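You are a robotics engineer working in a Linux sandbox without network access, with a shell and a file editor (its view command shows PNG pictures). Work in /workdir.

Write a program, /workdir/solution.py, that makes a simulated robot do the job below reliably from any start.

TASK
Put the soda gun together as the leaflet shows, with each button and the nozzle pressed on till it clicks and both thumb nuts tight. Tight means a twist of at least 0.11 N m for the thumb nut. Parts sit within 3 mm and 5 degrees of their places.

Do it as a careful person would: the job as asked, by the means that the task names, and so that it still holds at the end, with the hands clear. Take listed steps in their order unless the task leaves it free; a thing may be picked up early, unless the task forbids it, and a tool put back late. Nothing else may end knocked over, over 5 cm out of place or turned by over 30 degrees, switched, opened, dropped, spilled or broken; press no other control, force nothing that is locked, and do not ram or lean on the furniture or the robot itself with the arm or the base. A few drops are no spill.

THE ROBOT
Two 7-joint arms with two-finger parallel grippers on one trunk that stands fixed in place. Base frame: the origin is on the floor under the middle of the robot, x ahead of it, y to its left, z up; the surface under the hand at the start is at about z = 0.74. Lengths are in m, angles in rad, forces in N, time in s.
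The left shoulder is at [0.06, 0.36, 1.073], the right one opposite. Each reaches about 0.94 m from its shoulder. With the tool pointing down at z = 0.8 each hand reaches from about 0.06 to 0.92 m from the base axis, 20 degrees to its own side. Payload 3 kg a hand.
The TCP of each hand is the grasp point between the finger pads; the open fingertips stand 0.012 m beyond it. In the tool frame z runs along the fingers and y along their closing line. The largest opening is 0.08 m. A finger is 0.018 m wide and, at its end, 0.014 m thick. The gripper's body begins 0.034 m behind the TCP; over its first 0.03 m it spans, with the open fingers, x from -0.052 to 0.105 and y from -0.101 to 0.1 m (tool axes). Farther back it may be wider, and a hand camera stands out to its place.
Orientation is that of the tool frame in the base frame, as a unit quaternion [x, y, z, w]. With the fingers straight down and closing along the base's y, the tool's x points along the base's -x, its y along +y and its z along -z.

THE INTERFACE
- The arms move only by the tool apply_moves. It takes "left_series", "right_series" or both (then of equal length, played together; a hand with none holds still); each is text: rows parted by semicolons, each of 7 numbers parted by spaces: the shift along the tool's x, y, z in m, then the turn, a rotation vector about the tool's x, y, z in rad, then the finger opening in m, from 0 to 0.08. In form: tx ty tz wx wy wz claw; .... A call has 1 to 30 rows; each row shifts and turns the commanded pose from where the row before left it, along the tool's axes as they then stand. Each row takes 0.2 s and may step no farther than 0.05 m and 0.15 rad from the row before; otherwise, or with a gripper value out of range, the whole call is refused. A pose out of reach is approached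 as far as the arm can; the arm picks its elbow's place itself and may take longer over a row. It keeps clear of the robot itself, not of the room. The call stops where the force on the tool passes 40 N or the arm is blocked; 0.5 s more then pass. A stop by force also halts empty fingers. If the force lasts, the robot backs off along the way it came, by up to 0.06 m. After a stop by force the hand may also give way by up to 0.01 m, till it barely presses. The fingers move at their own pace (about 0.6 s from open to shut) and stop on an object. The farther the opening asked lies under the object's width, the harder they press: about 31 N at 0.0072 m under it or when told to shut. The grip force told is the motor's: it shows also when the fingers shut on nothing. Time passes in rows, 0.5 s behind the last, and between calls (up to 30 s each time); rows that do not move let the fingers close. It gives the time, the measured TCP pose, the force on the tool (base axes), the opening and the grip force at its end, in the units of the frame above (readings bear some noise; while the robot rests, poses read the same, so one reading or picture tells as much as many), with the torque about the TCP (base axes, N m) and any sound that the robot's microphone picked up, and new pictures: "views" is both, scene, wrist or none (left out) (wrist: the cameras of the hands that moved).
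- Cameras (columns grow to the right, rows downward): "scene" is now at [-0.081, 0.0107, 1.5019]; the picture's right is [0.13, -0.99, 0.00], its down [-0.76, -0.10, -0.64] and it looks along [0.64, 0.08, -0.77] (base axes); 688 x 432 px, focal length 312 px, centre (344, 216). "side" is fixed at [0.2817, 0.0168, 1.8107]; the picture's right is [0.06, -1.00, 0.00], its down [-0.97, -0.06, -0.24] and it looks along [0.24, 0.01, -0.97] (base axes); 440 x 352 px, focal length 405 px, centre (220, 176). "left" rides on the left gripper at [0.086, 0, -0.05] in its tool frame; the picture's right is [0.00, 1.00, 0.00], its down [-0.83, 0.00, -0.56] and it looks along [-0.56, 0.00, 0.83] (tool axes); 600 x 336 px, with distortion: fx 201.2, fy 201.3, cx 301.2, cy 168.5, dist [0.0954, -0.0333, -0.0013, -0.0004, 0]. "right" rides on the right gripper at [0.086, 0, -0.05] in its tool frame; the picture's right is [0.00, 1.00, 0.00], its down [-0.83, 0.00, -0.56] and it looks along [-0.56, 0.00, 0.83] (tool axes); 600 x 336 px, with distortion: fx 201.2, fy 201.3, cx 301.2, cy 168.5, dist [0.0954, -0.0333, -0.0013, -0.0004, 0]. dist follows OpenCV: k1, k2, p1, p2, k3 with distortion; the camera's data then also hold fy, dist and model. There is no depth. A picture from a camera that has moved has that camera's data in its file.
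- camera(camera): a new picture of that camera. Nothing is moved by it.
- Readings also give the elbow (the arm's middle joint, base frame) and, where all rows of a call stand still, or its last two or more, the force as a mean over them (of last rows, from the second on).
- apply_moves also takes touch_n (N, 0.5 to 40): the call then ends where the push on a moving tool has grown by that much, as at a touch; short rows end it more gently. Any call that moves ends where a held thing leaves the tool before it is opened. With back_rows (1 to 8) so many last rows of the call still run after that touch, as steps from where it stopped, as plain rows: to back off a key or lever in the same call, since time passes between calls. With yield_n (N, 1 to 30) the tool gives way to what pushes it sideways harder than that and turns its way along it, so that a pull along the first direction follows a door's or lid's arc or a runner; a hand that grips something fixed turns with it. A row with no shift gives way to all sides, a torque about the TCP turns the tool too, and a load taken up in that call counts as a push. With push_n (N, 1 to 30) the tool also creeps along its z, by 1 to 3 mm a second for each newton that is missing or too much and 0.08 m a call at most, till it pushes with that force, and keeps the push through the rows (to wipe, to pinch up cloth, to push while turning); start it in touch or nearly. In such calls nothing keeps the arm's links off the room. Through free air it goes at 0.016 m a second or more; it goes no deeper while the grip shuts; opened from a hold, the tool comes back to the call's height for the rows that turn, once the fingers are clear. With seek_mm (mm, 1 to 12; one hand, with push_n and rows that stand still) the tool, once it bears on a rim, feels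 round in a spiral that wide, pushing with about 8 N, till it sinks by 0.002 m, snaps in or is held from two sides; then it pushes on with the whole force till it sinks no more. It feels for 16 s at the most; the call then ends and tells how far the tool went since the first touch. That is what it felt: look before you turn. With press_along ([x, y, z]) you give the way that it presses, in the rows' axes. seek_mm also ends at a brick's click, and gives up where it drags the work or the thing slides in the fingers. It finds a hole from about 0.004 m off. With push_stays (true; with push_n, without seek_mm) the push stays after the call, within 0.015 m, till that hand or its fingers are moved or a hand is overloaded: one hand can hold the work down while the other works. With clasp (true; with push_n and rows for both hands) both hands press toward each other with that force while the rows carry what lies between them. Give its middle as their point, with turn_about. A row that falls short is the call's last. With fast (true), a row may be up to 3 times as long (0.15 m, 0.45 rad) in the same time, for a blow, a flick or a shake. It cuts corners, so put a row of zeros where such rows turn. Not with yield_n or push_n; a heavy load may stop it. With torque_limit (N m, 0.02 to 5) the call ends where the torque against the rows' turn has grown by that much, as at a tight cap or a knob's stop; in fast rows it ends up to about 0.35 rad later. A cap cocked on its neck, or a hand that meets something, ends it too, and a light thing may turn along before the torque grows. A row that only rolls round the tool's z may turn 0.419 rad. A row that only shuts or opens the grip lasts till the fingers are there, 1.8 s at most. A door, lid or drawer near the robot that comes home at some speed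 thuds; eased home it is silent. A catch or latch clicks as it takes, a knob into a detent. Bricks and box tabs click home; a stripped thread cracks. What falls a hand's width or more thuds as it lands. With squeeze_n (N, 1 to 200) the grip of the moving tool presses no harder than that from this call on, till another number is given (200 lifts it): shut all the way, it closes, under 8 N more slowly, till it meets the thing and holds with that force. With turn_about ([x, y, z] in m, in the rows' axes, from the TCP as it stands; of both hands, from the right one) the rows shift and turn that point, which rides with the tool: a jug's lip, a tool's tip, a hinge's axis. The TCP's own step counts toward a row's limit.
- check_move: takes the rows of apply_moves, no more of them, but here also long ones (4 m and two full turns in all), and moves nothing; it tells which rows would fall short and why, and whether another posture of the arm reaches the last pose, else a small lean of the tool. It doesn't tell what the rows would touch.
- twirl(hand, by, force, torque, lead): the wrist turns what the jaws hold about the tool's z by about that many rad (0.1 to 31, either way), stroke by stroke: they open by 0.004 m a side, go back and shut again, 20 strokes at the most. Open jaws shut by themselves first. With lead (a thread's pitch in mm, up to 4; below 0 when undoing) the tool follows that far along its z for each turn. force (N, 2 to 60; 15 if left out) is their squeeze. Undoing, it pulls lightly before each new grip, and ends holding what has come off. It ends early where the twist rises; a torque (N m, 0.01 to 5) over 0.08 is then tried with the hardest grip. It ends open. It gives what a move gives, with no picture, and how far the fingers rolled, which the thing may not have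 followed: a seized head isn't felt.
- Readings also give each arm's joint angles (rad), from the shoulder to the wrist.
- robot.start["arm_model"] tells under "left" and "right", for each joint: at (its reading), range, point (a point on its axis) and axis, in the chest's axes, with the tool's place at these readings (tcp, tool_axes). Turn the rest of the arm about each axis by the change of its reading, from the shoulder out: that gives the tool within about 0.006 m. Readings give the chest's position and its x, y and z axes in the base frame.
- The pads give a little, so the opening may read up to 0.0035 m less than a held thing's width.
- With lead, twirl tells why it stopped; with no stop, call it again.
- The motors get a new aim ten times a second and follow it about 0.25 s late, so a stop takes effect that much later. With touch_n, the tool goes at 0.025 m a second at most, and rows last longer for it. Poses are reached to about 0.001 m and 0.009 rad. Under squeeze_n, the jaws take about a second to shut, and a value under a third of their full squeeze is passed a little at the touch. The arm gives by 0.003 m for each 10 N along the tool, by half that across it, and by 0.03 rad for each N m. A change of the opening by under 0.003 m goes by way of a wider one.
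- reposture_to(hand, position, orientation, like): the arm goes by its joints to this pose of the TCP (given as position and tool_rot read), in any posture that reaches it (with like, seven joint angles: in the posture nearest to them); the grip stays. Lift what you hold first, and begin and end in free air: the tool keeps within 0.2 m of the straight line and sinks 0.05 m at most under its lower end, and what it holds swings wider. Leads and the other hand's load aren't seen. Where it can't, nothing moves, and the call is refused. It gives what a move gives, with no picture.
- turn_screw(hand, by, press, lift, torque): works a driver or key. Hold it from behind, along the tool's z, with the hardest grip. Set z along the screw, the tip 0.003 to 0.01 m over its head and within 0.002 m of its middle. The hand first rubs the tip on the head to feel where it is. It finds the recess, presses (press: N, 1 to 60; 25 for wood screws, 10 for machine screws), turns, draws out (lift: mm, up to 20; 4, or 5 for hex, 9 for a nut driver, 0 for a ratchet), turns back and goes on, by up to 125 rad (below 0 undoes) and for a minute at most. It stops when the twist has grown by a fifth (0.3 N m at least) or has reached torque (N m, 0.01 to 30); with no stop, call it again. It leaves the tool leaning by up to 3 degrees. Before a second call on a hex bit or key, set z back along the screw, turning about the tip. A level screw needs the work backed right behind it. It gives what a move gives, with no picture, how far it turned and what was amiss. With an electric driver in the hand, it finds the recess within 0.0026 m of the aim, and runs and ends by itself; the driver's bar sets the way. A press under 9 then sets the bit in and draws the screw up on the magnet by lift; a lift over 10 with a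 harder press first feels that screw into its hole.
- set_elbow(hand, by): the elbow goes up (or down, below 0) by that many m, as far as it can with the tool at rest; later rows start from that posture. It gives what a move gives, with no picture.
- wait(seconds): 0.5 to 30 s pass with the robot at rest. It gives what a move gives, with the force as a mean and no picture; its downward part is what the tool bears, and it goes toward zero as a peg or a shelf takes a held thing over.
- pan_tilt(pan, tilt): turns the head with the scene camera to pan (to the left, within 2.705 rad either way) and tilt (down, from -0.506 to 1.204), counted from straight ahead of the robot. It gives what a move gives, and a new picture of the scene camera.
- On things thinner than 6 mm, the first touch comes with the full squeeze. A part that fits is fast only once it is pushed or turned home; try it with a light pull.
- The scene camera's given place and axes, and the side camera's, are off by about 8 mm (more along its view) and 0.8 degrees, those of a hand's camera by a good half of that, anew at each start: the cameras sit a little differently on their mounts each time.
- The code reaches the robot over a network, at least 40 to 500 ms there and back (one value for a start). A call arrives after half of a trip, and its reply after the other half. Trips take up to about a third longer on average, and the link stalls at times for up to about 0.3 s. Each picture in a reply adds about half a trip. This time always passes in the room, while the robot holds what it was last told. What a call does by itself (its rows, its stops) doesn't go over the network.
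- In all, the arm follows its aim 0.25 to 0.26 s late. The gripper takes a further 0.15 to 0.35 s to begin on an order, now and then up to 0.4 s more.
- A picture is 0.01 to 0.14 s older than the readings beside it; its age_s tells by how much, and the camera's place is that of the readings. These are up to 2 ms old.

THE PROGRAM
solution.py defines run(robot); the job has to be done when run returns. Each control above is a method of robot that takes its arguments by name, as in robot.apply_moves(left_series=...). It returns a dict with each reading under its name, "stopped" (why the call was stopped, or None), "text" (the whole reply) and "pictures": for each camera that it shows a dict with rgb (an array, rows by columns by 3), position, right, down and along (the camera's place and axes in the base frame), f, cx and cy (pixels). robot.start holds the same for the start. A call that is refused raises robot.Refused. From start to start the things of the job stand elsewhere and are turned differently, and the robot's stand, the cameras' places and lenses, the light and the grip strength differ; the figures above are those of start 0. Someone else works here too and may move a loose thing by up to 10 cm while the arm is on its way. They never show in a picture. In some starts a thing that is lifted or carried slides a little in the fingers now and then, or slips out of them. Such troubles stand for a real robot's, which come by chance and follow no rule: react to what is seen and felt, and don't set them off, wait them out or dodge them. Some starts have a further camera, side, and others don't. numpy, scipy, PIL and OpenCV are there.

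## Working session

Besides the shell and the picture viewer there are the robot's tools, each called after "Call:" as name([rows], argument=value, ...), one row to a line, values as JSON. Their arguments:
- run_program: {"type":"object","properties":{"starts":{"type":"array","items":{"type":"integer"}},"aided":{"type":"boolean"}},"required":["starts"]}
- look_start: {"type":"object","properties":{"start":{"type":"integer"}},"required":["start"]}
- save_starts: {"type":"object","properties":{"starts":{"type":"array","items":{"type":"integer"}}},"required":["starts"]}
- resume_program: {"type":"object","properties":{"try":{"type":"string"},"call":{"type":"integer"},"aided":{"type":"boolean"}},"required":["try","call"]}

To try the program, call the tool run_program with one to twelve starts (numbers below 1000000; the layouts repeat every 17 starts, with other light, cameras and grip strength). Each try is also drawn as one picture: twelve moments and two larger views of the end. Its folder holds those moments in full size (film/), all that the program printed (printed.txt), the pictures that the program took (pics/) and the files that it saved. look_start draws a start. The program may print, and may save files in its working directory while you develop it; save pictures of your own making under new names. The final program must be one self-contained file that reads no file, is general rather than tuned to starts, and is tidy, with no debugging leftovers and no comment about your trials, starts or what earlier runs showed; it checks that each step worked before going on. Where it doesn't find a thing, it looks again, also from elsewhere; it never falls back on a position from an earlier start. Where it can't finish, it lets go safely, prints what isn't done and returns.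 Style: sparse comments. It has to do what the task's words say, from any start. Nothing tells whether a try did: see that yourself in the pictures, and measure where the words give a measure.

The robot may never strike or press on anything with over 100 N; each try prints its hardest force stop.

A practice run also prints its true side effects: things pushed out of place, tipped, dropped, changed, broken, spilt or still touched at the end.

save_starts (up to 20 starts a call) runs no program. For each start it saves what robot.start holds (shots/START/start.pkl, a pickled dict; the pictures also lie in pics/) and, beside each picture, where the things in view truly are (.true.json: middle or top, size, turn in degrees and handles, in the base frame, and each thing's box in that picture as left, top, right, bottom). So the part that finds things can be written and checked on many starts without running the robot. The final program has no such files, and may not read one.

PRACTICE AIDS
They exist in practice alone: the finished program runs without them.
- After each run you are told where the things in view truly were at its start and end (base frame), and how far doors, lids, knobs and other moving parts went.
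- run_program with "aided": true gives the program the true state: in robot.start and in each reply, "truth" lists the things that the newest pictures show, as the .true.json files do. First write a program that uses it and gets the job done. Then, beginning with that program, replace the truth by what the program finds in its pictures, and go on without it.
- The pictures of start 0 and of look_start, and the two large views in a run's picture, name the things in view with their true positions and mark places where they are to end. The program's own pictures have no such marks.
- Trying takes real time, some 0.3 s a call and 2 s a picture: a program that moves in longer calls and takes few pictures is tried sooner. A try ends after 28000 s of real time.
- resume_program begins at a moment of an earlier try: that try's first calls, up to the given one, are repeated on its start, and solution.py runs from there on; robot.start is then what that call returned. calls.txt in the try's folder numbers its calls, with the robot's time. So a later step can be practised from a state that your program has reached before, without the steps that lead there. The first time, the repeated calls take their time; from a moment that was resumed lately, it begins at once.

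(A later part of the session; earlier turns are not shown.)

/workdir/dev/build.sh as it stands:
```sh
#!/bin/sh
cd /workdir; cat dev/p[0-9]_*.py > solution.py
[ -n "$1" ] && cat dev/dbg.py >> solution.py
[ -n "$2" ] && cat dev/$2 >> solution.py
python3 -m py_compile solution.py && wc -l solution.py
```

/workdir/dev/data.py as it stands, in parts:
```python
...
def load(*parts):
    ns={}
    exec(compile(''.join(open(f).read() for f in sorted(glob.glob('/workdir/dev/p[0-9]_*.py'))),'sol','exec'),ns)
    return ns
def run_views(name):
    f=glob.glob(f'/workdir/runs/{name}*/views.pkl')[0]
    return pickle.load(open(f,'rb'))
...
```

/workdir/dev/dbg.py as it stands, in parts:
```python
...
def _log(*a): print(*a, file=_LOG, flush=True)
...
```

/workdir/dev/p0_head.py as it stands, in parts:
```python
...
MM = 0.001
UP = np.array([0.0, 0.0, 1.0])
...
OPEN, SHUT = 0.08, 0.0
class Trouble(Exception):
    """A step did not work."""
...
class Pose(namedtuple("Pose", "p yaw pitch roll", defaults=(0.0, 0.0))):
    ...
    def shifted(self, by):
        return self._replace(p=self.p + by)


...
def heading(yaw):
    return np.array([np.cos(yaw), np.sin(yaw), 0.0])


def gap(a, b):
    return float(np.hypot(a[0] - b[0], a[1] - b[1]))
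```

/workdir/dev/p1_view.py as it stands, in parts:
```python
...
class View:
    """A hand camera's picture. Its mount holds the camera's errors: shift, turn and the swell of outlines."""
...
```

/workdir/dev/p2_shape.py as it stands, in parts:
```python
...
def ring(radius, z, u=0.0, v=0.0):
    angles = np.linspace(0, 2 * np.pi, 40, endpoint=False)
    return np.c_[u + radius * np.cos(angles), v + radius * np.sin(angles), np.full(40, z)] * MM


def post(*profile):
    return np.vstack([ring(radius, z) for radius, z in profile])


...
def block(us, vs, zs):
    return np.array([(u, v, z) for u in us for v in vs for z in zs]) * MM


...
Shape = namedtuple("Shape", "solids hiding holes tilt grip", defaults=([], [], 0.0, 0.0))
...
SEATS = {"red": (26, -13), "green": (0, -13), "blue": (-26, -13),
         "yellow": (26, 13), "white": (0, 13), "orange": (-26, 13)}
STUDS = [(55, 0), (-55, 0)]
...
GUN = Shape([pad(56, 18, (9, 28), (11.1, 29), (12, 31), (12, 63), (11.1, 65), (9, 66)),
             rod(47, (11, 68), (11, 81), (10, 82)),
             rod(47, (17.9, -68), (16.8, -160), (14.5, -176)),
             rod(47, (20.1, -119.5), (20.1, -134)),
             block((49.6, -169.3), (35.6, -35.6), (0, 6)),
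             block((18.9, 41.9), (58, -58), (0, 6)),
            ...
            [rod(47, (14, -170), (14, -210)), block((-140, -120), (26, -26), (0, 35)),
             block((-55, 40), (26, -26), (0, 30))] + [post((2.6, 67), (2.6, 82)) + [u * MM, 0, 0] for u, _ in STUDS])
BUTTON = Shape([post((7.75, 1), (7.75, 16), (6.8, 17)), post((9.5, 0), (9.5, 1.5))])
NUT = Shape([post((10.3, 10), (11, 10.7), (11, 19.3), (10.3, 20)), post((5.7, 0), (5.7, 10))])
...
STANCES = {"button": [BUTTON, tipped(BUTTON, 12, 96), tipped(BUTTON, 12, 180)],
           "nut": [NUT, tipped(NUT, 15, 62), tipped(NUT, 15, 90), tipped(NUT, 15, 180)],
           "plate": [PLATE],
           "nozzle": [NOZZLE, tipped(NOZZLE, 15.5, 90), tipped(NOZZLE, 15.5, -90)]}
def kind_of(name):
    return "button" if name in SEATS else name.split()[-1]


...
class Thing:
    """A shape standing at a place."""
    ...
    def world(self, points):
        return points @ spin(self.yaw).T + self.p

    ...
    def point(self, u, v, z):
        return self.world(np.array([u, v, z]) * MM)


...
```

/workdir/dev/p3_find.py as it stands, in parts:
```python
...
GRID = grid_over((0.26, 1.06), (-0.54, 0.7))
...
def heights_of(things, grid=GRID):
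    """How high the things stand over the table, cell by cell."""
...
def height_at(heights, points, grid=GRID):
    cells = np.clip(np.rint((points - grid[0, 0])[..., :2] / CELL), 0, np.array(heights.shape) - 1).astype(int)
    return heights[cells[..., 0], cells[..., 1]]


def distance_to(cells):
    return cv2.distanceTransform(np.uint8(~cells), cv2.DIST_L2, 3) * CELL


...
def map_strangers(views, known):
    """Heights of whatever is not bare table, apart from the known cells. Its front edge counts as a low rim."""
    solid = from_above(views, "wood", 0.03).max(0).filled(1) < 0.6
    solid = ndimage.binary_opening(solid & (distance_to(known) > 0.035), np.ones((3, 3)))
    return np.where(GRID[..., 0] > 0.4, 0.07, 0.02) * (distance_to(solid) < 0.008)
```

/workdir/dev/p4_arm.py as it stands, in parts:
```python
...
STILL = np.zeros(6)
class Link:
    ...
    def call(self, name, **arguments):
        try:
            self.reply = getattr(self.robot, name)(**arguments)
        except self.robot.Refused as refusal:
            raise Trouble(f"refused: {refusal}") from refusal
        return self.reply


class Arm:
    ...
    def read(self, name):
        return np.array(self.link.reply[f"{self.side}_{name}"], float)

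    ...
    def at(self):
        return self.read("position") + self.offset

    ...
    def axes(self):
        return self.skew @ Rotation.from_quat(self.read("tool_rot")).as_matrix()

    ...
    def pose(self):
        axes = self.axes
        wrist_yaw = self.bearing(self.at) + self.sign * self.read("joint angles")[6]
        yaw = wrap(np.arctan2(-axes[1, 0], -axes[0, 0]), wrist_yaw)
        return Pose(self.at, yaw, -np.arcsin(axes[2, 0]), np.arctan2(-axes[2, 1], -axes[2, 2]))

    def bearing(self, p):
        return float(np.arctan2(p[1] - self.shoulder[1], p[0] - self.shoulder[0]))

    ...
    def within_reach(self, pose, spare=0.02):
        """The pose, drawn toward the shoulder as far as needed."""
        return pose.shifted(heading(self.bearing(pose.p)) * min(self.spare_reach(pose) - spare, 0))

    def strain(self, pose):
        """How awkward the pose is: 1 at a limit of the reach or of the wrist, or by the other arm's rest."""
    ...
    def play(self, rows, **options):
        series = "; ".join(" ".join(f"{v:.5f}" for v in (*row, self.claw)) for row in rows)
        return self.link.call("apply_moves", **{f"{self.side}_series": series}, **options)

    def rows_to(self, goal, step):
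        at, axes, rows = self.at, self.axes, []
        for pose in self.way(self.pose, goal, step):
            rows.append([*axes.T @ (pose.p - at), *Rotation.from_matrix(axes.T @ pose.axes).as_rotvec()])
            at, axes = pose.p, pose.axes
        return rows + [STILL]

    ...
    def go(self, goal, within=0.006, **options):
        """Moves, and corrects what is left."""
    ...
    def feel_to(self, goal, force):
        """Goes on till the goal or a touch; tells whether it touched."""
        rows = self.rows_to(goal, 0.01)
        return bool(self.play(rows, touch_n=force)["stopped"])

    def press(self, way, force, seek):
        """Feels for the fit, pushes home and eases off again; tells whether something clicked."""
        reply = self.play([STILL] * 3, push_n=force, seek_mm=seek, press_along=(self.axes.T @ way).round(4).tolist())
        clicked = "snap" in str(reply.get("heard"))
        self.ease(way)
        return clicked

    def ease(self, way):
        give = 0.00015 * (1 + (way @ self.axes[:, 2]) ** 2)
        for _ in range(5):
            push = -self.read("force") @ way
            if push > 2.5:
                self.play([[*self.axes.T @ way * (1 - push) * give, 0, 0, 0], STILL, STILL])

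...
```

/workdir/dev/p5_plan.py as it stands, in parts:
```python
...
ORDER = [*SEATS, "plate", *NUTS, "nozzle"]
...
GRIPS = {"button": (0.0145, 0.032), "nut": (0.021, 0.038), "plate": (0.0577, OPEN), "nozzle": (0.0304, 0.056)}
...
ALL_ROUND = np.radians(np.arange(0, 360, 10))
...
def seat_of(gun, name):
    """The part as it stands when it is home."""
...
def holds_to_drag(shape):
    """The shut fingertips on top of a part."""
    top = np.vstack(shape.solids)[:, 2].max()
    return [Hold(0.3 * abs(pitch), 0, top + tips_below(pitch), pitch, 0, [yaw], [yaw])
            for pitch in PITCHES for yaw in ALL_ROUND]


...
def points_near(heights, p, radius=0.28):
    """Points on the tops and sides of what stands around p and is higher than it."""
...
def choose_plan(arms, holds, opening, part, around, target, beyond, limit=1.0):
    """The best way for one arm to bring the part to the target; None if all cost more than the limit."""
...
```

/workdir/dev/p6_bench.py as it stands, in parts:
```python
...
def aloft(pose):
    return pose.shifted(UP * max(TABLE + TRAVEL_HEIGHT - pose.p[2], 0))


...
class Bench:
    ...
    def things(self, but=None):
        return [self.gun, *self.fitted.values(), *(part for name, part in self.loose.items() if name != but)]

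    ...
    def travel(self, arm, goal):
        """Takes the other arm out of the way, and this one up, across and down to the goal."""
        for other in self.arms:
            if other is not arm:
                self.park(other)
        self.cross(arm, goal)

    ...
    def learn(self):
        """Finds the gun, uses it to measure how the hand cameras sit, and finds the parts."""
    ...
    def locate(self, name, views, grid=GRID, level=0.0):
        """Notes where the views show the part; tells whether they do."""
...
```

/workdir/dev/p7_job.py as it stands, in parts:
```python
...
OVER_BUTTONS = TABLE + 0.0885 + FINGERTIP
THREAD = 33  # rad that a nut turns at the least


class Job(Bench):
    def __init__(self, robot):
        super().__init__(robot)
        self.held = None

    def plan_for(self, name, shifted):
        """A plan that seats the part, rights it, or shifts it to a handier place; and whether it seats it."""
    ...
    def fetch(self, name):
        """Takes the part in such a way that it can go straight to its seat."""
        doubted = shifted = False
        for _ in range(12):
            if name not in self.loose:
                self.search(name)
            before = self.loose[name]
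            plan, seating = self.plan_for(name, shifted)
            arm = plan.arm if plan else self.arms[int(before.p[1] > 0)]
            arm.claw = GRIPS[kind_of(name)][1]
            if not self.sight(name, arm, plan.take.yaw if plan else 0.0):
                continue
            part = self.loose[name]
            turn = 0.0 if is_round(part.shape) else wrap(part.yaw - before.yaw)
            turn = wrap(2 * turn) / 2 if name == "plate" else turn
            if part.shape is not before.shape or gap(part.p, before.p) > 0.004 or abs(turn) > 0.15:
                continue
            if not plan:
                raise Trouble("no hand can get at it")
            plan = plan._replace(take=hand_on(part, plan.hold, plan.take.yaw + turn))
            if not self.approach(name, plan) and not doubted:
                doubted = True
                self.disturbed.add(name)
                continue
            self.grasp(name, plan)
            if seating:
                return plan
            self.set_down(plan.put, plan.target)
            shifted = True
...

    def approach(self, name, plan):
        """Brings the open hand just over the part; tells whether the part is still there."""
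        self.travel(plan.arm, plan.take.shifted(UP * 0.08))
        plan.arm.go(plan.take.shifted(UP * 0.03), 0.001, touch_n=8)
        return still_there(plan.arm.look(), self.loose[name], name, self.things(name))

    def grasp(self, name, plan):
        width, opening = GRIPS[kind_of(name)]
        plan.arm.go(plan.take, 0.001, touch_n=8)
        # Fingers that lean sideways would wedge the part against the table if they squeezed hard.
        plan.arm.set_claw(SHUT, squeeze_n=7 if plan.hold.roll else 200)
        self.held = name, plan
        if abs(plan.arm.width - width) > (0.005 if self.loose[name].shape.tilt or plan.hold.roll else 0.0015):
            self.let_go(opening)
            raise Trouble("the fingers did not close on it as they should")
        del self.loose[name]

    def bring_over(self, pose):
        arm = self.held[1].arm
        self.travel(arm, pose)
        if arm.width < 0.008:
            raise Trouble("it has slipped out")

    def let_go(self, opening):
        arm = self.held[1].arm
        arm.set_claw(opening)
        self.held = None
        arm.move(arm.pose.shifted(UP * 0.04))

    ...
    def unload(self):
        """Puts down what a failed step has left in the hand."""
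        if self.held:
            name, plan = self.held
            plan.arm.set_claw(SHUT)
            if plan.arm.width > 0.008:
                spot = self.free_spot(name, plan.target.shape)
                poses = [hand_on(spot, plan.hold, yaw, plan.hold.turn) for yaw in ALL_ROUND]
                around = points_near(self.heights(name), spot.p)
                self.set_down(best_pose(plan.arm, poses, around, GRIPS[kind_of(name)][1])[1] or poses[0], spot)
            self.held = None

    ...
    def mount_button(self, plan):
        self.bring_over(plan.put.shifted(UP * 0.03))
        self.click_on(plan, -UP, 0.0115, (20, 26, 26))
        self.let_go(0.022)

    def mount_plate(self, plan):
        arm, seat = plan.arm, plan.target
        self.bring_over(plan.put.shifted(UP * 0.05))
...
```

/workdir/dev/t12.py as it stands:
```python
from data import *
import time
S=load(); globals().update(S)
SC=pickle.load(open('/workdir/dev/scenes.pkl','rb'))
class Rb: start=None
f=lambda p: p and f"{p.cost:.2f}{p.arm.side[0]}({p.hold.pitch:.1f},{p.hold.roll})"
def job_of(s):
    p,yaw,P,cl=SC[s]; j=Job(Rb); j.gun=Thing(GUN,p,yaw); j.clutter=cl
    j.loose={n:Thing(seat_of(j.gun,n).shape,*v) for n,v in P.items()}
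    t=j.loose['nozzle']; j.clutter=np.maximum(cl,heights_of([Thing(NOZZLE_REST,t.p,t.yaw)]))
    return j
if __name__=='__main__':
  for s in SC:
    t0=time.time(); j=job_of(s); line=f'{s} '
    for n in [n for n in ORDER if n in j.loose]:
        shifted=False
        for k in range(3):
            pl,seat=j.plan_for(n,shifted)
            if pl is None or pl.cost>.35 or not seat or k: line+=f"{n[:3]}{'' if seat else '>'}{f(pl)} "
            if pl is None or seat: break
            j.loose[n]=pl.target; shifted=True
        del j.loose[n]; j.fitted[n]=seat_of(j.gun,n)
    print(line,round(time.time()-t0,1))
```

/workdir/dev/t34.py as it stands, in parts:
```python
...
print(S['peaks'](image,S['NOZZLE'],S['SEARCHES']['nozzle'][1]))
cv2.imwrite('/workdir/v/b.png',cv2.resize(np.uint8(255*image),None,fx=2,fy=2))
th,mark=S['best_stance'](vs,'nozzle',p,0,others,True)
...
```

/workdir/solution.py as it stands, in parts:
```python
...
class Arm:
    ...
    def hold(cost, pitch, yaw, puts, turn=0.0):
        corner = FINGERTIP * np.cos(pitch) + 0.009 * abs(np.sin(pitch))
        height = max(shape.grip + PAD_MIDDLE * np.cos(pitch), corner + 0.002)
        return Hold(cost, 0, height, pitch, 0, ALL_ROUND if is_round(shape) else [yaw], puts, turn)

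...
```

```bash
cd /workdir/dev; python3 - <<'E'
p=open('p4_arm.py').read()
p=p.replace('''    def press(self, way, force, seek):
        """Feels for the fit, pushes home and eases off again; tells whether something clicked."""
        reply = self.play([STILL] * 3, push_n=force, seek_mm=seek, press_along=(self.axes.T @ way).round(4).tolist())
''','''    def tug(self, way, length):
        """Pulls lightly; tells whether what is held stays fast."""
        fast = self.feel_to(self.pose.shifted(way * length), 5) or -self.read("force") @ way > 4
        self.ease(way)
        return fast

    def push(self, rows, way, force, **options):
        return self.play(rows, push_n=force, press_along=(self.axes.T @ way).round(4).tolist(), **options)

    def press(self, way, force, seek):
        """Feels for the fit, pushes home and eases off again; tells whether something clicked."""
        reply = self.push([STILL] * 3, way, force, seek_mm=seek)
''')
open('p4_arm.py','w').write(p)

p=open('p7_job.py').read()
p=p.replace('''        doubted = shifted = False
''','''        doubted = shifted = False
        self.vacant = []
''')
p=p.replace('''            if not plan:
                raise Trouble("no hand can get at it")
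''','''            if not plan:
                self.drag(name)
                continue
''')
p=p.replace('''    def approach(self, name, plan):''','''    def drag(self, name):
        """Draws a part that no hand can grip toward the open, with the shut fingers pressed on it."""
        part, heights = self.loose[name], self.heights(name)
        room, around = distance_to(heights > 0.015), points_near(heights, part.p)
        way = max(map(heading, ALL_ROUND), key=lambda way: height_at(room, part.p + np.outer(DRAG, way)).sum())
        target = Thing(part.shape, part.p + way * DRAG[-1], part.yaw)
        plan = choose_plan(self.arms, holds_to_drag(part.shape), SHUT, part, around, target, around)
        if not plan:
            raise Trouble("no hand can get at it")
        arm = plan.arm
        arm.claw = SHUT
        self.travel(arm, plan.take.shifted(UP * 0.08))
        arm.go(plan.take.shifted(UP * 0.03), 0.001, touch_n=8)
        arm.feel_to(plan.take.shifted(-UP * 0.005), 3)
        arm.push(arm.rows_to(arm.pose.shifted(way * DRAG[-1]), 0.004), -UP, 4)
        self.loose[name] = target
        self.disturbed.add(name)

    def approach(self, name, plan):''')
p=p.replace('''        del self.loose[name]

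''','''        del self.loose[name]
        # Drawn back along the fingers, a fallen part comes out from under an edge.
        if name in self.disturbed and not is_home(plan) and plan.arm.tug(-plan.take.axes[:, 2], 0.02):
            self.let_go(opening)
            raise Trouble("it is caught")

''')
p=p.replace('''            if plan.arm.width > 0.008:
                spot =''','''            if plan.arm.width > 0.008 and plan.arm.tug(UP, 0.005):
                self.let_go(GRIPS[kind_of(name)][1])
            elif plan.arm.width > 0.008:
                spot =''')
p=p.replace('''        self.bring_over(plan.put.shifted(UP * 0.03))
        arm.go(plan.put.shifted(UP * 0.011), 0.0006, touch_n=6)
        arm.press(-UP, 8, 3)
        if arm.at[2] > plan.put.p[2] + 0.0065:
            raise Trouble("it does not go onto the stud")
''','''        if not is_home(plan):
            self.bring_over(plan.put.shifted(UP * 0.03))
            arm.go(plan.put.shifted(UP * 0.011), 0.0006, touch_n=6)
        for _ in range(3):
            arm.press(-UP, 8, 3)
            if arm.tug(UP, 0.004):
                break
        else:
            raise Trouble("it does not go onto the stud")
''')
p=p.replace('''THREAD = 33  # rad that a nut turns at the least
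''','''THREAD = 33  # rad that a nut turns at the least
DRAG = (0.01, 0.03, 0.06)


def is_home(plan):
    return gap(plan.take.p, plan.put.p) < 0.003
''')
open('p7_job.py','w').write(p)
E
cat > t37.py <<'E'
"""replay learn and a search offline: run name firstcall"""
from data import *
import types
S=load(); globals().update(S)
def replay(run):
    D=run_views(run); job=Job(types.SimpleNamespace(start={})); M={a.side:a.mount for a in job.arms}
    mk=lambda es:[View(e['pic'],e['width'],M[e['side']]) for e in es]
    job.survey=lambda *a: mk(D['views'][:8]); job.circle_gun=lambda: mk(D['views'][8:16])
    job.learn(); return job,D,mk
if __name__=='__main__':
    job,D,mk=replay(sys.argv[1]); name=sys.argv[2].replace('_',' '); n=int(sys.argv[3])
    for k in ORDER[:ORDER.index(name)]: job.loose.pop(k); job.fitted[k]=seat_of(job.gun,k)
    job.loose.pop(name); job.disturbed.add(name)
    vs=mk([e for e in D['views'] if e['n']>=n][:8])
    print(job.locate(name,vs)); t=job.loose[name]; print(t.p,t.yaw,t.shape.tilt)
    pl,seat=job.plan_for(name,False); print(pl and (pl.cost,pl.arm.side,pl.hold[:5],pl.hold.turn,pl.take,pl.put),seat)
    cv2.imwrite('/workdir/v/b.png',np.uint8(np.sqrt(job.heights()/.27)*255))
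E
python3 t37.py 026_start80 nozzle 343; grep -n ">> search" ../runs/026_start81/log.txt | head -1; grep -A2 -m1 ">> search" ../runs/026_start81/log.txt | cut -c1-80
```

```text
True
[0.689  0.0559 0.74  ] 1.8234294584990456 1.5707963267948966
(np.float64(0.21962050415304443), 'left', (0, 0, np.float64(0.03138791280945187), np.float64(0.5), 0), np.float64(-1.35), Pose(p=array([0.688 , 0.0581, 0.7714]), yaw=np.float64(5.139555037288272), pitch=np.float64(0.5), roll=0), Pose(p=array([ 0.5016, -0.0029,  0.7714]), yaw=np.float64(4.014643594062104), pitch=np.float64(-0.8500000000000001), roll=0)) False
324:>> search front nut
>> search front nut
#248 t552 r apply 18  p[518.3, -252.1, 290.0] F[0.2, -0.2, 0.8] w0.0 g26 m-0.02 
#249 t553 r apply 1 {'views': 'wrist'} p[518.4, -252.0, 289.8] F[0.0, -1.1, -0.2
```

View /workdir/v/b.png

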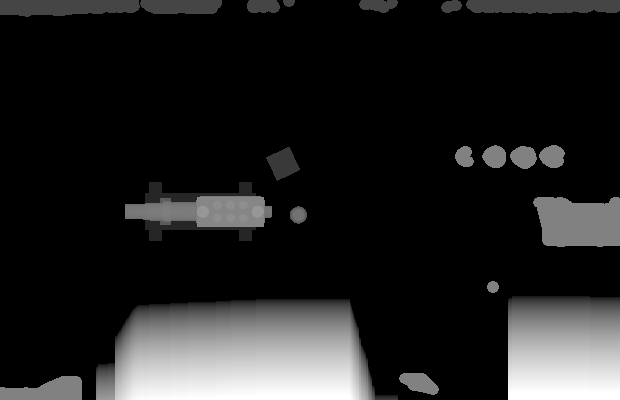

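```bash
cd /workdir/dev; python3 - <<'E'
p=open('p3_find.py').read()
p=p.replace('''    return np.where(GRID[..., 0] > 0.4, 0.07, 0.02) * (distance_to(solid) < 0.008)
''','''    solid = distance_to(solid) < 0.008
    return np.where(GRID[..., 0] > 0.4, 0.07 * solid, 0.02 * (solid.mean(1, keepdims=True) > 0.2))
''')
open('p3_find.py','w').write(p)
p=open('p7_job.py').read()
a=p.index('    def drag(self, name):'); b=p.index('        if not plan:\n            raise Trouble("no hand')
open('p7_job.py','w').write(p)
E
cat > t35.py <<'E'
"""coverage map around the gun: name stance layout us vs [top]"""
from t12 import *
name,k=sys.argv[1].replace('_',' '),int(sys.argv[2])
s=int(sys.argv[3]); us=range(*eval(sys.argv[4])); vs=range(*eval(sys.argv[5])); top=len(sys.argv)>6
j=job_of(s); j.loose={}; j.clutter=np.where(j.clutter>.08,j.clutter,0)
j.clutter=np.maximum(j.clutter,SC[s][3]*(GRID[...,0]>j.gun.p[0]+.13))
for n in ORDER[:ORDER.index(name)]: j.fitted[n]=seat_of(j.gun,n)
H=heights_of([j.gun]); rng=np.random.default_rng(0)
shape=STANCES[kind_of(name)][k]
gs=[t.world(x) for t in j.things() for x in t.shape.solids+t.shape.hiding]; eq=[ConvexHull(x).equations for x in gs]
def inside(P):
    P=np.vstack([P,P[rng.integers(len(P),size=(1500,4))].transpose(0,2,1)@rng.dirichlet([.3]*4,1500)[...,None] if 0 else (P[rng.integers(len(P),size=(1500,4))]*rng.dirichlet([.3]*4,1500)[...,None]).sum(1)])
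    return any(((P@e[:,:3].T+e[:,3]).max(1)<0).any() for e in eq)
class Stop(Exception): pass
def trav(*a): raise Stop
j.travel=trav
t0=time.time(); print(sys.argv[1:],'gun',j.gun.p.round(3)); bad=tot=0
print('    ',''.join(f'{u:4d}' for u in us))
for v in vs:
    line=f'{v:4d} '
    for u in us:
        th=None
        for rep in range(3):
          yaw=rng.uniform(-np.pi,np.pi)
          for z in ((66,75) if top else (0,6)):
            t=Thing(shape,j.gun.point(u,v,z+.1),yaw)
            if th is None and not inside(t.world(np.vstack(shape.solids))) and (z==0 or top or 0.005<height_at(heights_of([Thing(Shape(GUN.solids[4:]),j.gun.p,j.gun.yaw)]),t.p)): th=t
        if th is None: line+='   #'; continue
        j.loose[name]=th; pl,seat=j.plan_for(name,False); tot+=1
        if pl: line+=f'   {int(pl.cost*10)}'; continue
        try: j.drag(name)
        except Stop: line+='   d'
        except Trouble: bad+=1; line+='   X' if top or height_at(H,th.p)<.02 else '   x'
    print(line,flush=True)
print(bad,tot,round(time.time()-t0))
E
(timeout 280 python3 t35.py front_nut 2 23 -60,101,20 -90,71,20 > /tmp/a.txt; timeout 280 python3 t35.py plate 0 17 -200,161,40 60,161,20 >> /tmp/a.txt ) & (timeout 280 python3 t35.py nozzle 0 17 0,161,20 -80,101,20 > /tmp/b.txt;  timeout 130 python3 t35.py orange 1 17 -60,61,12 -24,25,12 top >> /tmp/b.txt; timeout 130 python3 t35.py rear_nut 2 17 -60,61,12 -24,25,12 top >> /tmp/b.txt); wait; cat /tmp/a.txt /tmp/b.txt
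```

```text
['front_nut', '2', '23', '-60,101,20', '-90,71,20'] gun [ 0.632 -0.029  0.74 ]
      -60 -40 -20   0  20  40  60  80 100
 -90    6   6   7   7   7   5   4   4   3
 -70    6   7   7   8   9   8   6   5   4
 -50    7   7   8   X   7   7   9   6   5
 -30    #   #   #   #   #   #   X   9   6
 -10    #   #   #   #   #   #   x   x   7
  10    #   #   #   #   #   #   x   x   7
  30    x   #   #   #   #   #   X   d   7
['plate', '0', '17', '-200,161,40', '60,161,20'] gun [0.681 0.02  0.74 ]
     -200-160-120 -80 -40   0  40  80 120 160
  60    2   3   d   #   #   #   d   2   1   0
  80    1   d   d   3   d   #   3   2   2   0
 100    2   1   2   d   3   2   3   d   1   0
 120    2   1   1   1   2   1   1   2   1   1
 140    1   1   1   1   2   1   1   1   1   0
 160    1   1   1   1   2   2   1   1   1   1
0 56 11
['nozzle', '0', '17', '0,161,20', '-80,101,20'] gun [0.681 0.02  0.74 ]
        0  20  40  60  80 100 120 140 160
 -80    d   d   d   5   4   4   5   3   3
 -60    d   #   #   d   7   7   0   3   3
 -40    #   #   #   #   d   1   1   3   3
 -20    #   #   #   #   X   d   1   0   3
   0    #   #   #   #   x   7   4   3   3
  20    #   #   #   #   X   d   4   4   3
  40    #   #   #   #   d   3   4   3   3
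  60    #   #   #   6   7   4   4   0   0
  80    4   5   5   2   3   5   4   3   1
 100    4   7   1   4   4   4   4   6   0
3 65 65
['orange', '1', '17', '-60,61,12', '-24,25,12', 'top'] gun [0.681 0.02  0.74 ]
      -60 -48 -36 -24 -12   0  12  24  36  48  60
 -24    5   6   #   #   d   #   d   #   #   6   4
 -12    8   d   #   #   #   #   #   #   #   8   7
   0    #   #   d   #   #   #   #   #   #   #   #
  12    7   7   d   d   #   #   #   #   #   d   7
  24    7   4   6   6   d   #   d   #   9   6   4
0 26 100
['rear_nut', '2', '17', '-60,61,12', '-24,25,12', 'top'] gun [0.681 0.02  0.74 ]
      -60 -48 -36 -24 -12   0  12  24  36  48  60
 -24    4   6   #   #   d   #   #   #   #   7   5
 -12    7   8   #   #   #   #   #   #   #   #   #
   0    #   #   #   #   #   #   #   #   #   #   #
  12    7   8   #   #   #   #   #   #   #   #   #
  24    4   6   9   #   #   #   #   #   9   7   5
0 15 62
```

```bash
cd /workdir/dev; python3 - <<'E'
p=open('p2_shape.py').read()
old='''             block((-55, 40), (26, -26), (0, 30))] + [post((2.6, 67), (2.6, 82)) + [u * MM, 0, 0] for u, _ in STUDS])
'''
new='''             block((-55, 40), (26, -26), (0, 30)),
             *(np.r_[ring(2.6, 67, *stud), ring(2.6, 82, *stud)] for stud in STUDS),
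             *(np.r_[ring(3, 67, *seat), ring(3, 74, *seat)] for seat in SEATS.values())])
'''
assert old in p
open('p2_shape.py','w').write(p.replace(old,new))
E
python3 t26.py 026_start80 | tail -3; cp p2_shape.py /tmp/p2new.py; cp old/v26/p2_shape.py p2_shape.py; python3 t26.py 026_start80 | tail -3; cp /tmp/p2new.py p2_shape.py
cat > e16.py <<'E'


# stress harness: lets parts go near their seats
_rng = np.random.default_rng()
_DROPS = {str(n): 2 for n in [*_rng.choice(list(SEATS), 2, replace=False), "plate", "front nut", "nozzle"]}
_DROPS["rear nut"] = 1
_FROM = {}
_bring = Job.bring_over
def _dropping(self, pose):
    name, plan = self.held
    if not _DROPS.get(name):
        return _bring(self, pose)
    _DROPS[name] -= 1
    arm, seat = plan.arm, seat_of(self.gun, name).p + (heading(self.gun.yaw) * 0.025 if name == "nozzle" else 0)
    way = _FROM.setdefault(name, (seat - arm.at) * [1, 1, 0] / gap(seat, arm.at))
    d = _rng.uniform(0.01, 0.11)
    now = arm.pose
    start = aloft(now._replace(p=(seat - way * (d + 0.04)) * [1, 1, 0]))
    if arm.strain(start) > .5:
        start = start._replace(yaw=arm.bearing(start.p) - arm.sign * 0.7, pitch=0.0, roll=0.0)
    _bring(self, arm.within_reach(start))
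    step = arm.axes.T @ way * 0.04
    rows = [(step, SHUT), (step, GRIPS[kind_of(name)][1]), (step * min(d / .04, 1), GRIPS[kind_of(name)][1])] + [(step * 0, GRIPS[kind_of(name)][1])] * 5
    arm.link.call("apply_moves", **{f"{arm.side}_series": "; ".join(" ".join(f"{v:.5f}" for v in (*s, 0, 0, 0, c)) for s, c in rows)})
    _log(f"DROP {name} d {d:.3f} way {way.round(2)}")
    self.dropped = True
    raise Trouble("test drop")
Job.bring_over = _dropping
def _assemble(self):
    self.learn()
    for name in ORDER:
        fails = 0
        while fails < 3:
            self.dropped = False
            try:
                self.unload()
                getattr(self, "mount_" + kind_of(name))(self.fetch(name))
                self.fitted[name] = seat_of(self.gun, name)
                break
            except Trouble as trouble:
                _log('!! attempt', name, trouble)
                if not self.dropped: print(f"{name}: {str(trouble)[:70]}")
                self.disturbed.add(name)
                fails = 0 if self.dropped else fails + 1
        else:
            print("LOST", name); _log("LOST", name)
Job.assemble = _assemble
E
cd ..; sh dev/build.sh dbg e16.py
```

```text
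learn (204, 482) 22.4
[682.29 -80.29 740.  ] 90.02 {'nozzle': [582.6, 33.5], 'plate': [474.5, -257.9], 'red': [585.1, -115.1], 'green': [584.2, -268.0], 'blue': [596.4, -157.2], 'yellow': [525.1, 135.6], 'white': [789.6, 63.6], 'orange': [582.1, 143.2], 'front nut': [800.8, -108.0], 'rear nut': [670.3, -365.6]} 5719.296796991921
plan (205, 482) 0.4
learn (204, 482) 20.6
[682.29 -80.29 740.  ] 90.02 {'nozzle': [582.6, 33.5], 'plate': [474.5, -257.9], 'red': [585.1, -115.1], 'green': [584.2, -268.0], 'blue': [596.4, -157.2], 'yellow': [525.1, 135.6], 'white': [789.6, 63.6], 'orange': [582.1, 143.2], 'front nut': [800.8, -108.0], 'rear nut': [670.3, -365.6]} 5719.296796991921
plan (205, 482) 0.4
1344 solution.py
```

Call:
run_program(starts=[17,20,21,23,26], aided=true)

```text
start 17: the program ran to its end; ended at 3222 s after 1625 calls; force stops 0; side effects: gun ginger is still touched; picture: runs/027_start17/film.png
truly, at the start (base frame, m): button plate middle [0.462, -0.129, 0.744], turned 44.0 degrees; red button middle [0.605, 0.223, 0.748], turned -165.0 degrees; green button middle [0.584, 0.318, 0.748], turned -169.0 degrees; blue button middle [0.399, 0.192, 0.748], turned -44.0 degrees; yellow button middle [0.61, 0.161, 0.748], turned 143.0 degrees; white button middle [0.568, -0.019, 0.748], turned -17.0 degrees; orange button middle [0.761, 0.128, 0.748], turned 58.0 degrees; thumb nut middle [0.504, 0.139, 0.75], turned 176.0 degrees; thumb nut middle [0.598, -0.077, 0.75], turned 75.0 degrees; nozzle middle [0.682, 0.234, 0.765], turned -167.0 degrees; nozzle rest middle [0.686, 0.226, 0.747], turned -69.0 degrees; yellow dasher middle [0.573, 0.493, 0.776], turned 90.0 degrees; dust cap middle [0.658, 0.505, 0.75], turned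 90.0 degrees; red dasher middle [0.573, 0.551, 0.776], turned 90.0 degrees; leaflet middle [0.932, -0.13, 0.873], turned -86.0 degrees; dust cap middle [0.718, 0.505, 0.75], turned 90.0 degrees
truly, at the end (base frame, m): button plate middle [0.684, 0.021, 0.81], turned 90.0 degrees; red button middle [0.975, 0.148, 0.748], turned 88.0 degrees; green button middle [0.696, 0.02, 0.816], turned 169.0 degrees; blue button middle [0.696, -0.006, 0.816], turned -40.0 degrees; yellow button middle [0.67, 0.046, 0.816], turned 105.0 degrees; white button middle [0.67, 0.02, 0.816], turned -48.0 degrees; orange button middle [0.117, -0.025, 0.148], turned 18.0 degrees; thumb nut middle [0.576, -0.001, 0.751], turned -180.0 degrees; thumb nut middle [0.683, -0.035, 0.825], turned 66.0 degrees; nozzle middle [0.683, 0.115, 0.787], turned 179.0 degrees; yellow dasher middle [0.573, 0.493, 0.776], turned 90.0 degrees
red: it is not in sight
red: it is not in sight
red: it is not in sight
LOST red
orange: the fingers did not close on it as they should
orange: the fingers did not close on it as they should
orange: it is not in sight
orange: it is not in sight
orange: it is not in sight
LOST orange
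front nut: it can't be fetched
front nut: it can't be fetched
front nut: it can't be fetched
LOST front nut
Not done: red, orange, front nut
gun [682.1, 20.0] 90.01 cpu 240

start 20: the program ran to its end; ended at 1461 s after 700 calls; force stops 0; side effects: none; picture: runs/027_start20/film.png
truly, at the start (base frame, m): button plate middle [0.577, -0.021, 0.744], turned -23.0 degrees; red button middle [0.848, 0.22, 0.748], turned 34.0 degrees; green button middle [0.576, 0.141, 0.748], turned -97.0 degrees; blue button middle [0.692, 0.071, 0.748], turned 176.0 degrees; yellow button middle [0.669, 0.286, 0.748], turned -98.0 degrees; white button middle [0.853, 0.344, 0.748], turned -116.0 degrees; orange button middle [0.733, 0.154, 0.748], turned -53.0 degrees; thumb nut middle [0.683, 0.154, 0.75], turned -160.0 degrees; thumb nut middle [0.614, -0.304, 0.75], turned 64.0 degrees; nozzle middle [0.761, 0.242, 0.765], turned -164.0 degrees; nozzle rest middle [0.765, 0.234, 0.747], turned -67.0 degrees; yellow dasher middle [0.673, 0.493, 0.776], turned 90.0 degrees
truly, at the end (base frame, m): button plate middle [0.866, -0.093, 0.748], turned 91.0 degrees; red button middle [0.796, 0.046, 0.816], turned 2.0 degrees; green button middle [0.796, 0.02, 0.816], turned -103.0 degrees; blue button middle [0.796, -0.006, 0.816], turned 17.0 degrees; yellow button middle [0.77, 0.046, 0.816], turned -123.0 degrees; white button middle [0.77, 0.02, 0.816], turned -147.0 degrees; orange button middle [0.77, -0.006, 0.816], turned 49.0 degrees; thumb nut middle [0.683, 0.155, 0.75], turned -160.0 degrees; thumb nut middle [0.614, -0.304, 0.75], turned 64.0 degrees; nozzle middle [0.783, 0.115, 0.787], turned 0.0 degrees
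plate: the left arm does not reach [0.701 0.065 0.911]
plate: the left arm does not reach [0.699 0.066 0.916]
plate: the left arm does not reach [0.698 0.067 0.918]
LOST plate
front nut: the left arm does not reach [0.69  0.036 0.88 ]
front nut: the left arm does not reach [0.681 0.068 0.917]
front nut: the left arm does not reach [0.679 0.068 0.918]
LOST front nut
rear nut: the left arm does not reach [0.679 0.069 0.919]
rear nut: the left arm does not reach [0.677 0.069 0.921]
rear nut: the left arm does not reach [0.676 0.069 0.922]
LOST rear nut
Not done: plate, front nut, rear nut
gun [782.8, 20.5] 90.08 cpu 71

start 21: the program ran to its end; ended at 2869 s after 1323 calls; force stops 0; side effects: none; picture: runs/027_start21/film.png
truly, at the start (base frame, m): button plate middle [0.515, -0.12, 0.744], turned -29.0 degrees; red button middle [0.761, 0.051, 0.748], turned -114.0 degrees; green button middle [0.599, 0.057, 0.748], turned -120.0 degrees; blue button middle [0.561, 0.115, 0.748], turned -44.0 degrees; yellow button middle [0.756, 0.288, 0.748], turned 141.0 degrees; white button middle [0.505, 0.126, 0.748], turned 86.0 degrees; orange button middle [0.625, -0.025, 0.748], turned 1.0 degrees; thumb nut middle [0.625, -0.15, 0.75], turned -94.0 degrees; thumb nut middle [0.66, -0.111, 0.75], turned -1.0 degrees; nozzle middle [0.776, 0.211, 0.765], turned 176.0 degrees; yellow dasher middle [0.623, 0.393, 0.776], turned 90.0 degrees; red dasher middle [0.623, 0.451, 0.776], turned 90.0 degrees; nozzle rest middle [0.776, 0.202, 0.747], turned -86.0 degrees; dust cap middle [0.708, 0.405, 0.75], turned 90.0 degrees; drying block middle [0.623, 0.48, 0.75], turned -90.0 degrees; dust cap middle [0.768, 0.405, 0.75], turned 90.0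 degrees
truly, at the end (base frame, m): button plate middle [0.62, -0.075, 0.753], turned -29.0 degrees; red button middle [0.746, -0.054, 0.816], turned -86.0 degrees; green button middle [0.746, -0.08, 0.816], turned -73.0 degrees; blue button middle [0.746, -0.106, 0.816], turned -36.0 degrees; yellow button middle [0.704, -0.006, 0.748], turned 160.0 degrees; white button middle [0.72, -0.08, 0.816], turned 88.0 degrees; orange button middle [0.72, -0.106, 0.816], turned 41.0 degrees; thumb nut middle [0.665, -0.145, 0.751], turned -90.0 degrees; thumb nut middle [0.659, -0.111, 0.751], turned -1.0 degrees; nozzle middle [0.733, 0.015, 0.787], turned -180.0 degrees; yellow dasher middle [0.623, 0.393, 0.776], turned 90.0 degrees; red dasher middle [0.623, 0.451, 0.776], turned 90.0 degrees
green: the fingers did not close on it as they should
yellow: no hand can get at it
yellow: no hand can get at it
yellow: no hand can get at it
LOST yellow
plate: it is not in sight
plate: it is not in sight
plate: it is not in sight
LOST plate
front nut: it is not in sight
front nut: it is not in sight
front nut: it is not in sight
LOST front nut
rear nut: it is not in sight
rear nut: it is not in sight
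rear nut: the right arm was stopped: stopped in row 1 (right hand): the force on
LOST rear nut
Not done: yellow, plate, front nut, rear nut
gun [732.2, -79.8] 89.91 cpu 389

start 23: the program ran to its end; ended at 4194 s after 1561 calls; force stops 1, the hardest at 53 N; side effects: none; picture: runs/027_start23/film.png
truly, at the start (base frame, m): button plate middle [0.453, -0.31, 0.744], turned -70.0 degrees; red button middle [0.357, 0.183, 0.748], turned -78.0 degrees; green button middle [0.708, 0.17, 0.748], turned -11.0 degrees; blue button middle [0.448, 0.105, 0.748], turned -133.0 degrees; yellow button middle [0.534, 0.097, 0.748], turned -24.0 degrees; white button middle [0.503, 0.197, 0.748], turned 42.0 degrees; orange button middle [0.721, 0.005, 0.748], turned -81.0 degrees; thumb nut middle [0.42, -0.186, 0.75], turned -70.0 degrees; thumb nut middle [0.349, 0.006, 0.75], turned -18.0 degrees; nozzle middle [0.639, 0.111, 0.765], turned 141.0 degrees; nozzle rest middle [0.635, 0.103, 0.747], turned -121.0 degrees; yellow dasher middle [0.523, 0.443, 0.776], turned 90.0 degrees; leaflet middle [0.88, -0.01, 0.873], turned -91.0 degrees; dust cap middle [0.608, 0.455, 0.75], turned 90.0 degrees; dust cap middle [0.668, 0.455, 0.75], turned 90.0 degrees
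truly, at the end (base frame, m): button plate middle [0.633, -0.029, 0.814], turned -91.0 degrees; red button middle [0.646, -0.004, 0.816], turned 119.0 degrees; green button middle [0.646, -0.03, 0.816], turned -44.0 degrees; blue button middle [0.646, -0.056, 0.816], turned 54.0 degrees; yellow button middle [0.62, -0.004, 0.816], turned -28.0 degrees; white button middle [0.513, 0.001, 0.748], turned -38.0 degrees; orange button middle [0.62, -0.056, 0.816], turned -144.0 degrees; thumb nut middle [0.633, -0.085, 0.826], turned 74.0 degrees; thumb nut middle [0.624, 0.082, 0.751], turned 149.0 degrees; nozzle middle [0.633, 0.065, 0.787], turned -180.0 degrees; yellow dasher middle [0.523, 0.443, 0.776], turned 90.0 degrees; red dasher middle [0.523, 0.501, 0.776], turned 90.0 degrees; purple dasher middle [0.523, 0.559, 0.776], turned 90.0 degrees; drying block middle [0.523, 0.53, 0.75], turned -90.0 degrees
red: no hand can get at it
red: no hand can get at it
white: it can't be fetched
white: the fingers did not close on it as they should
white: it can't be fetched
LOST white
plate: it has slipped in the fingers
front nut: no hand can get at it
front nut: no hand can get at it
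front nut: no hand can get at it
LOST front nut
rear nut: it does not turn down tight
rear nut: it does not turn down tight
rear nut: the right arm was stopped: stopped (right hand): the force on the tool
LOST rear nut
Not done: white, front nut, rear nut
gun [633.2, -30.2] 90.0 cpu 351

start 26: the program ran to its end; ended at 3051 s after 1407 calls; force stops 0; side effects: none; picture: runs/027_start26/film.png
truly, at the start (base frame, m): button plate middle [0.439, -0.29, 0.744], turned -123.0 degrees; red button middle [0.596, -0.006, 0.748], turned 113.0 degrees; green button middle [0.588, -0.091, 0.748], turned -98.0 degrees; blue button middle [0.785, -0.042, 0.748], turned 135.0 degrees; yellow button middle [0.616, 0.041, 0.748], turned 130.0 degrees; white button middle [0.663, -0.18, 0.748], turned -124.0 degrees; orange button middle [0.445, -0.049, 0.748], turned -73.0 degrees; thumb nut middle [0.707, -0.376, 0.75], turned -97.0 degrees; thumb nut middle [0.626, -0.136, 0.75], turned -159.0 degrees; nozzle middle [0.683, 0.111, 0.765], turned 177.0 degrees; nozzle rest middle [0.684, 0.102, 0.747], turned -85.0 degrees; yellow dasher middle [0.623, 0.343, 0.776], turned 90.0 degrees; dust cap middle [0.708, 0.355, 0.75], turned 90.0 degrees; leaflet middle [0.966, -0.045, 0.873], turned -91.0 degrees; dust cap middle [0.768, 0.355, 0.75], turned 90.0 degrees; red dasher middle [0.623, 0.401, 0.776], turned 90.0 degrees
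truly, at the end (base frame, m): button plate middle [0.628, -0.103, 0.759], turned -88.0 degrees; red button middle [0.746, -0.104, 0.816], turned 99.0 degrees; green button middle [0.746, -0.13, 0.816], turned -35.0 degrees; blue button middle [0.746, -0.156, 0.816], turned 86.0 degrees; yellow button middle [0.72, -0.104, 0.816], turned 122.0 degrees; white button middle [0.72, -0.13, 0.816], turned -81.0 degrees; orange button middle [0.334, -0.015, 0.748], turned 141.0 degrees; thumb nut middle [0.733, -0.185, 0.825], turned 36.0 degrees; thumb nut middle [0.625, -0.133, 0.751], turned -160.0 degrees; nozzle middle [0.733, -0.035, 0.787], turned 0.0 degrees; red dasher middle [0.623, 0.401, 0.776], turned 90.0 degrees; yellow dasher middle [0.623, 0.343, 0.776], turned 90.0 degrees; purple dasher middle [0.623, 0.459, 0.776], turned 90.0 degrees
orange: the right arm was stopped: stopped in row 2 (right hand): the force on
orange: the fingers did not close on it as they should
orange: it is not in sight
orange: it is not in sight
orange: it is not in sight
LOST orange
plate: it is not in sight
plate: it is not in sight
plate: it is not in sight
LOST plate
front nut: it is not in sight
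front nut: it is not in sight
front nut: it is not in sight
LOST front nut
rear nut: the right arm was stopped: stopped in row 2 (right hand): the force on
Not done: orange, plate, front nut
gun [733.3, -130.4] 90.0 cpu 255
```

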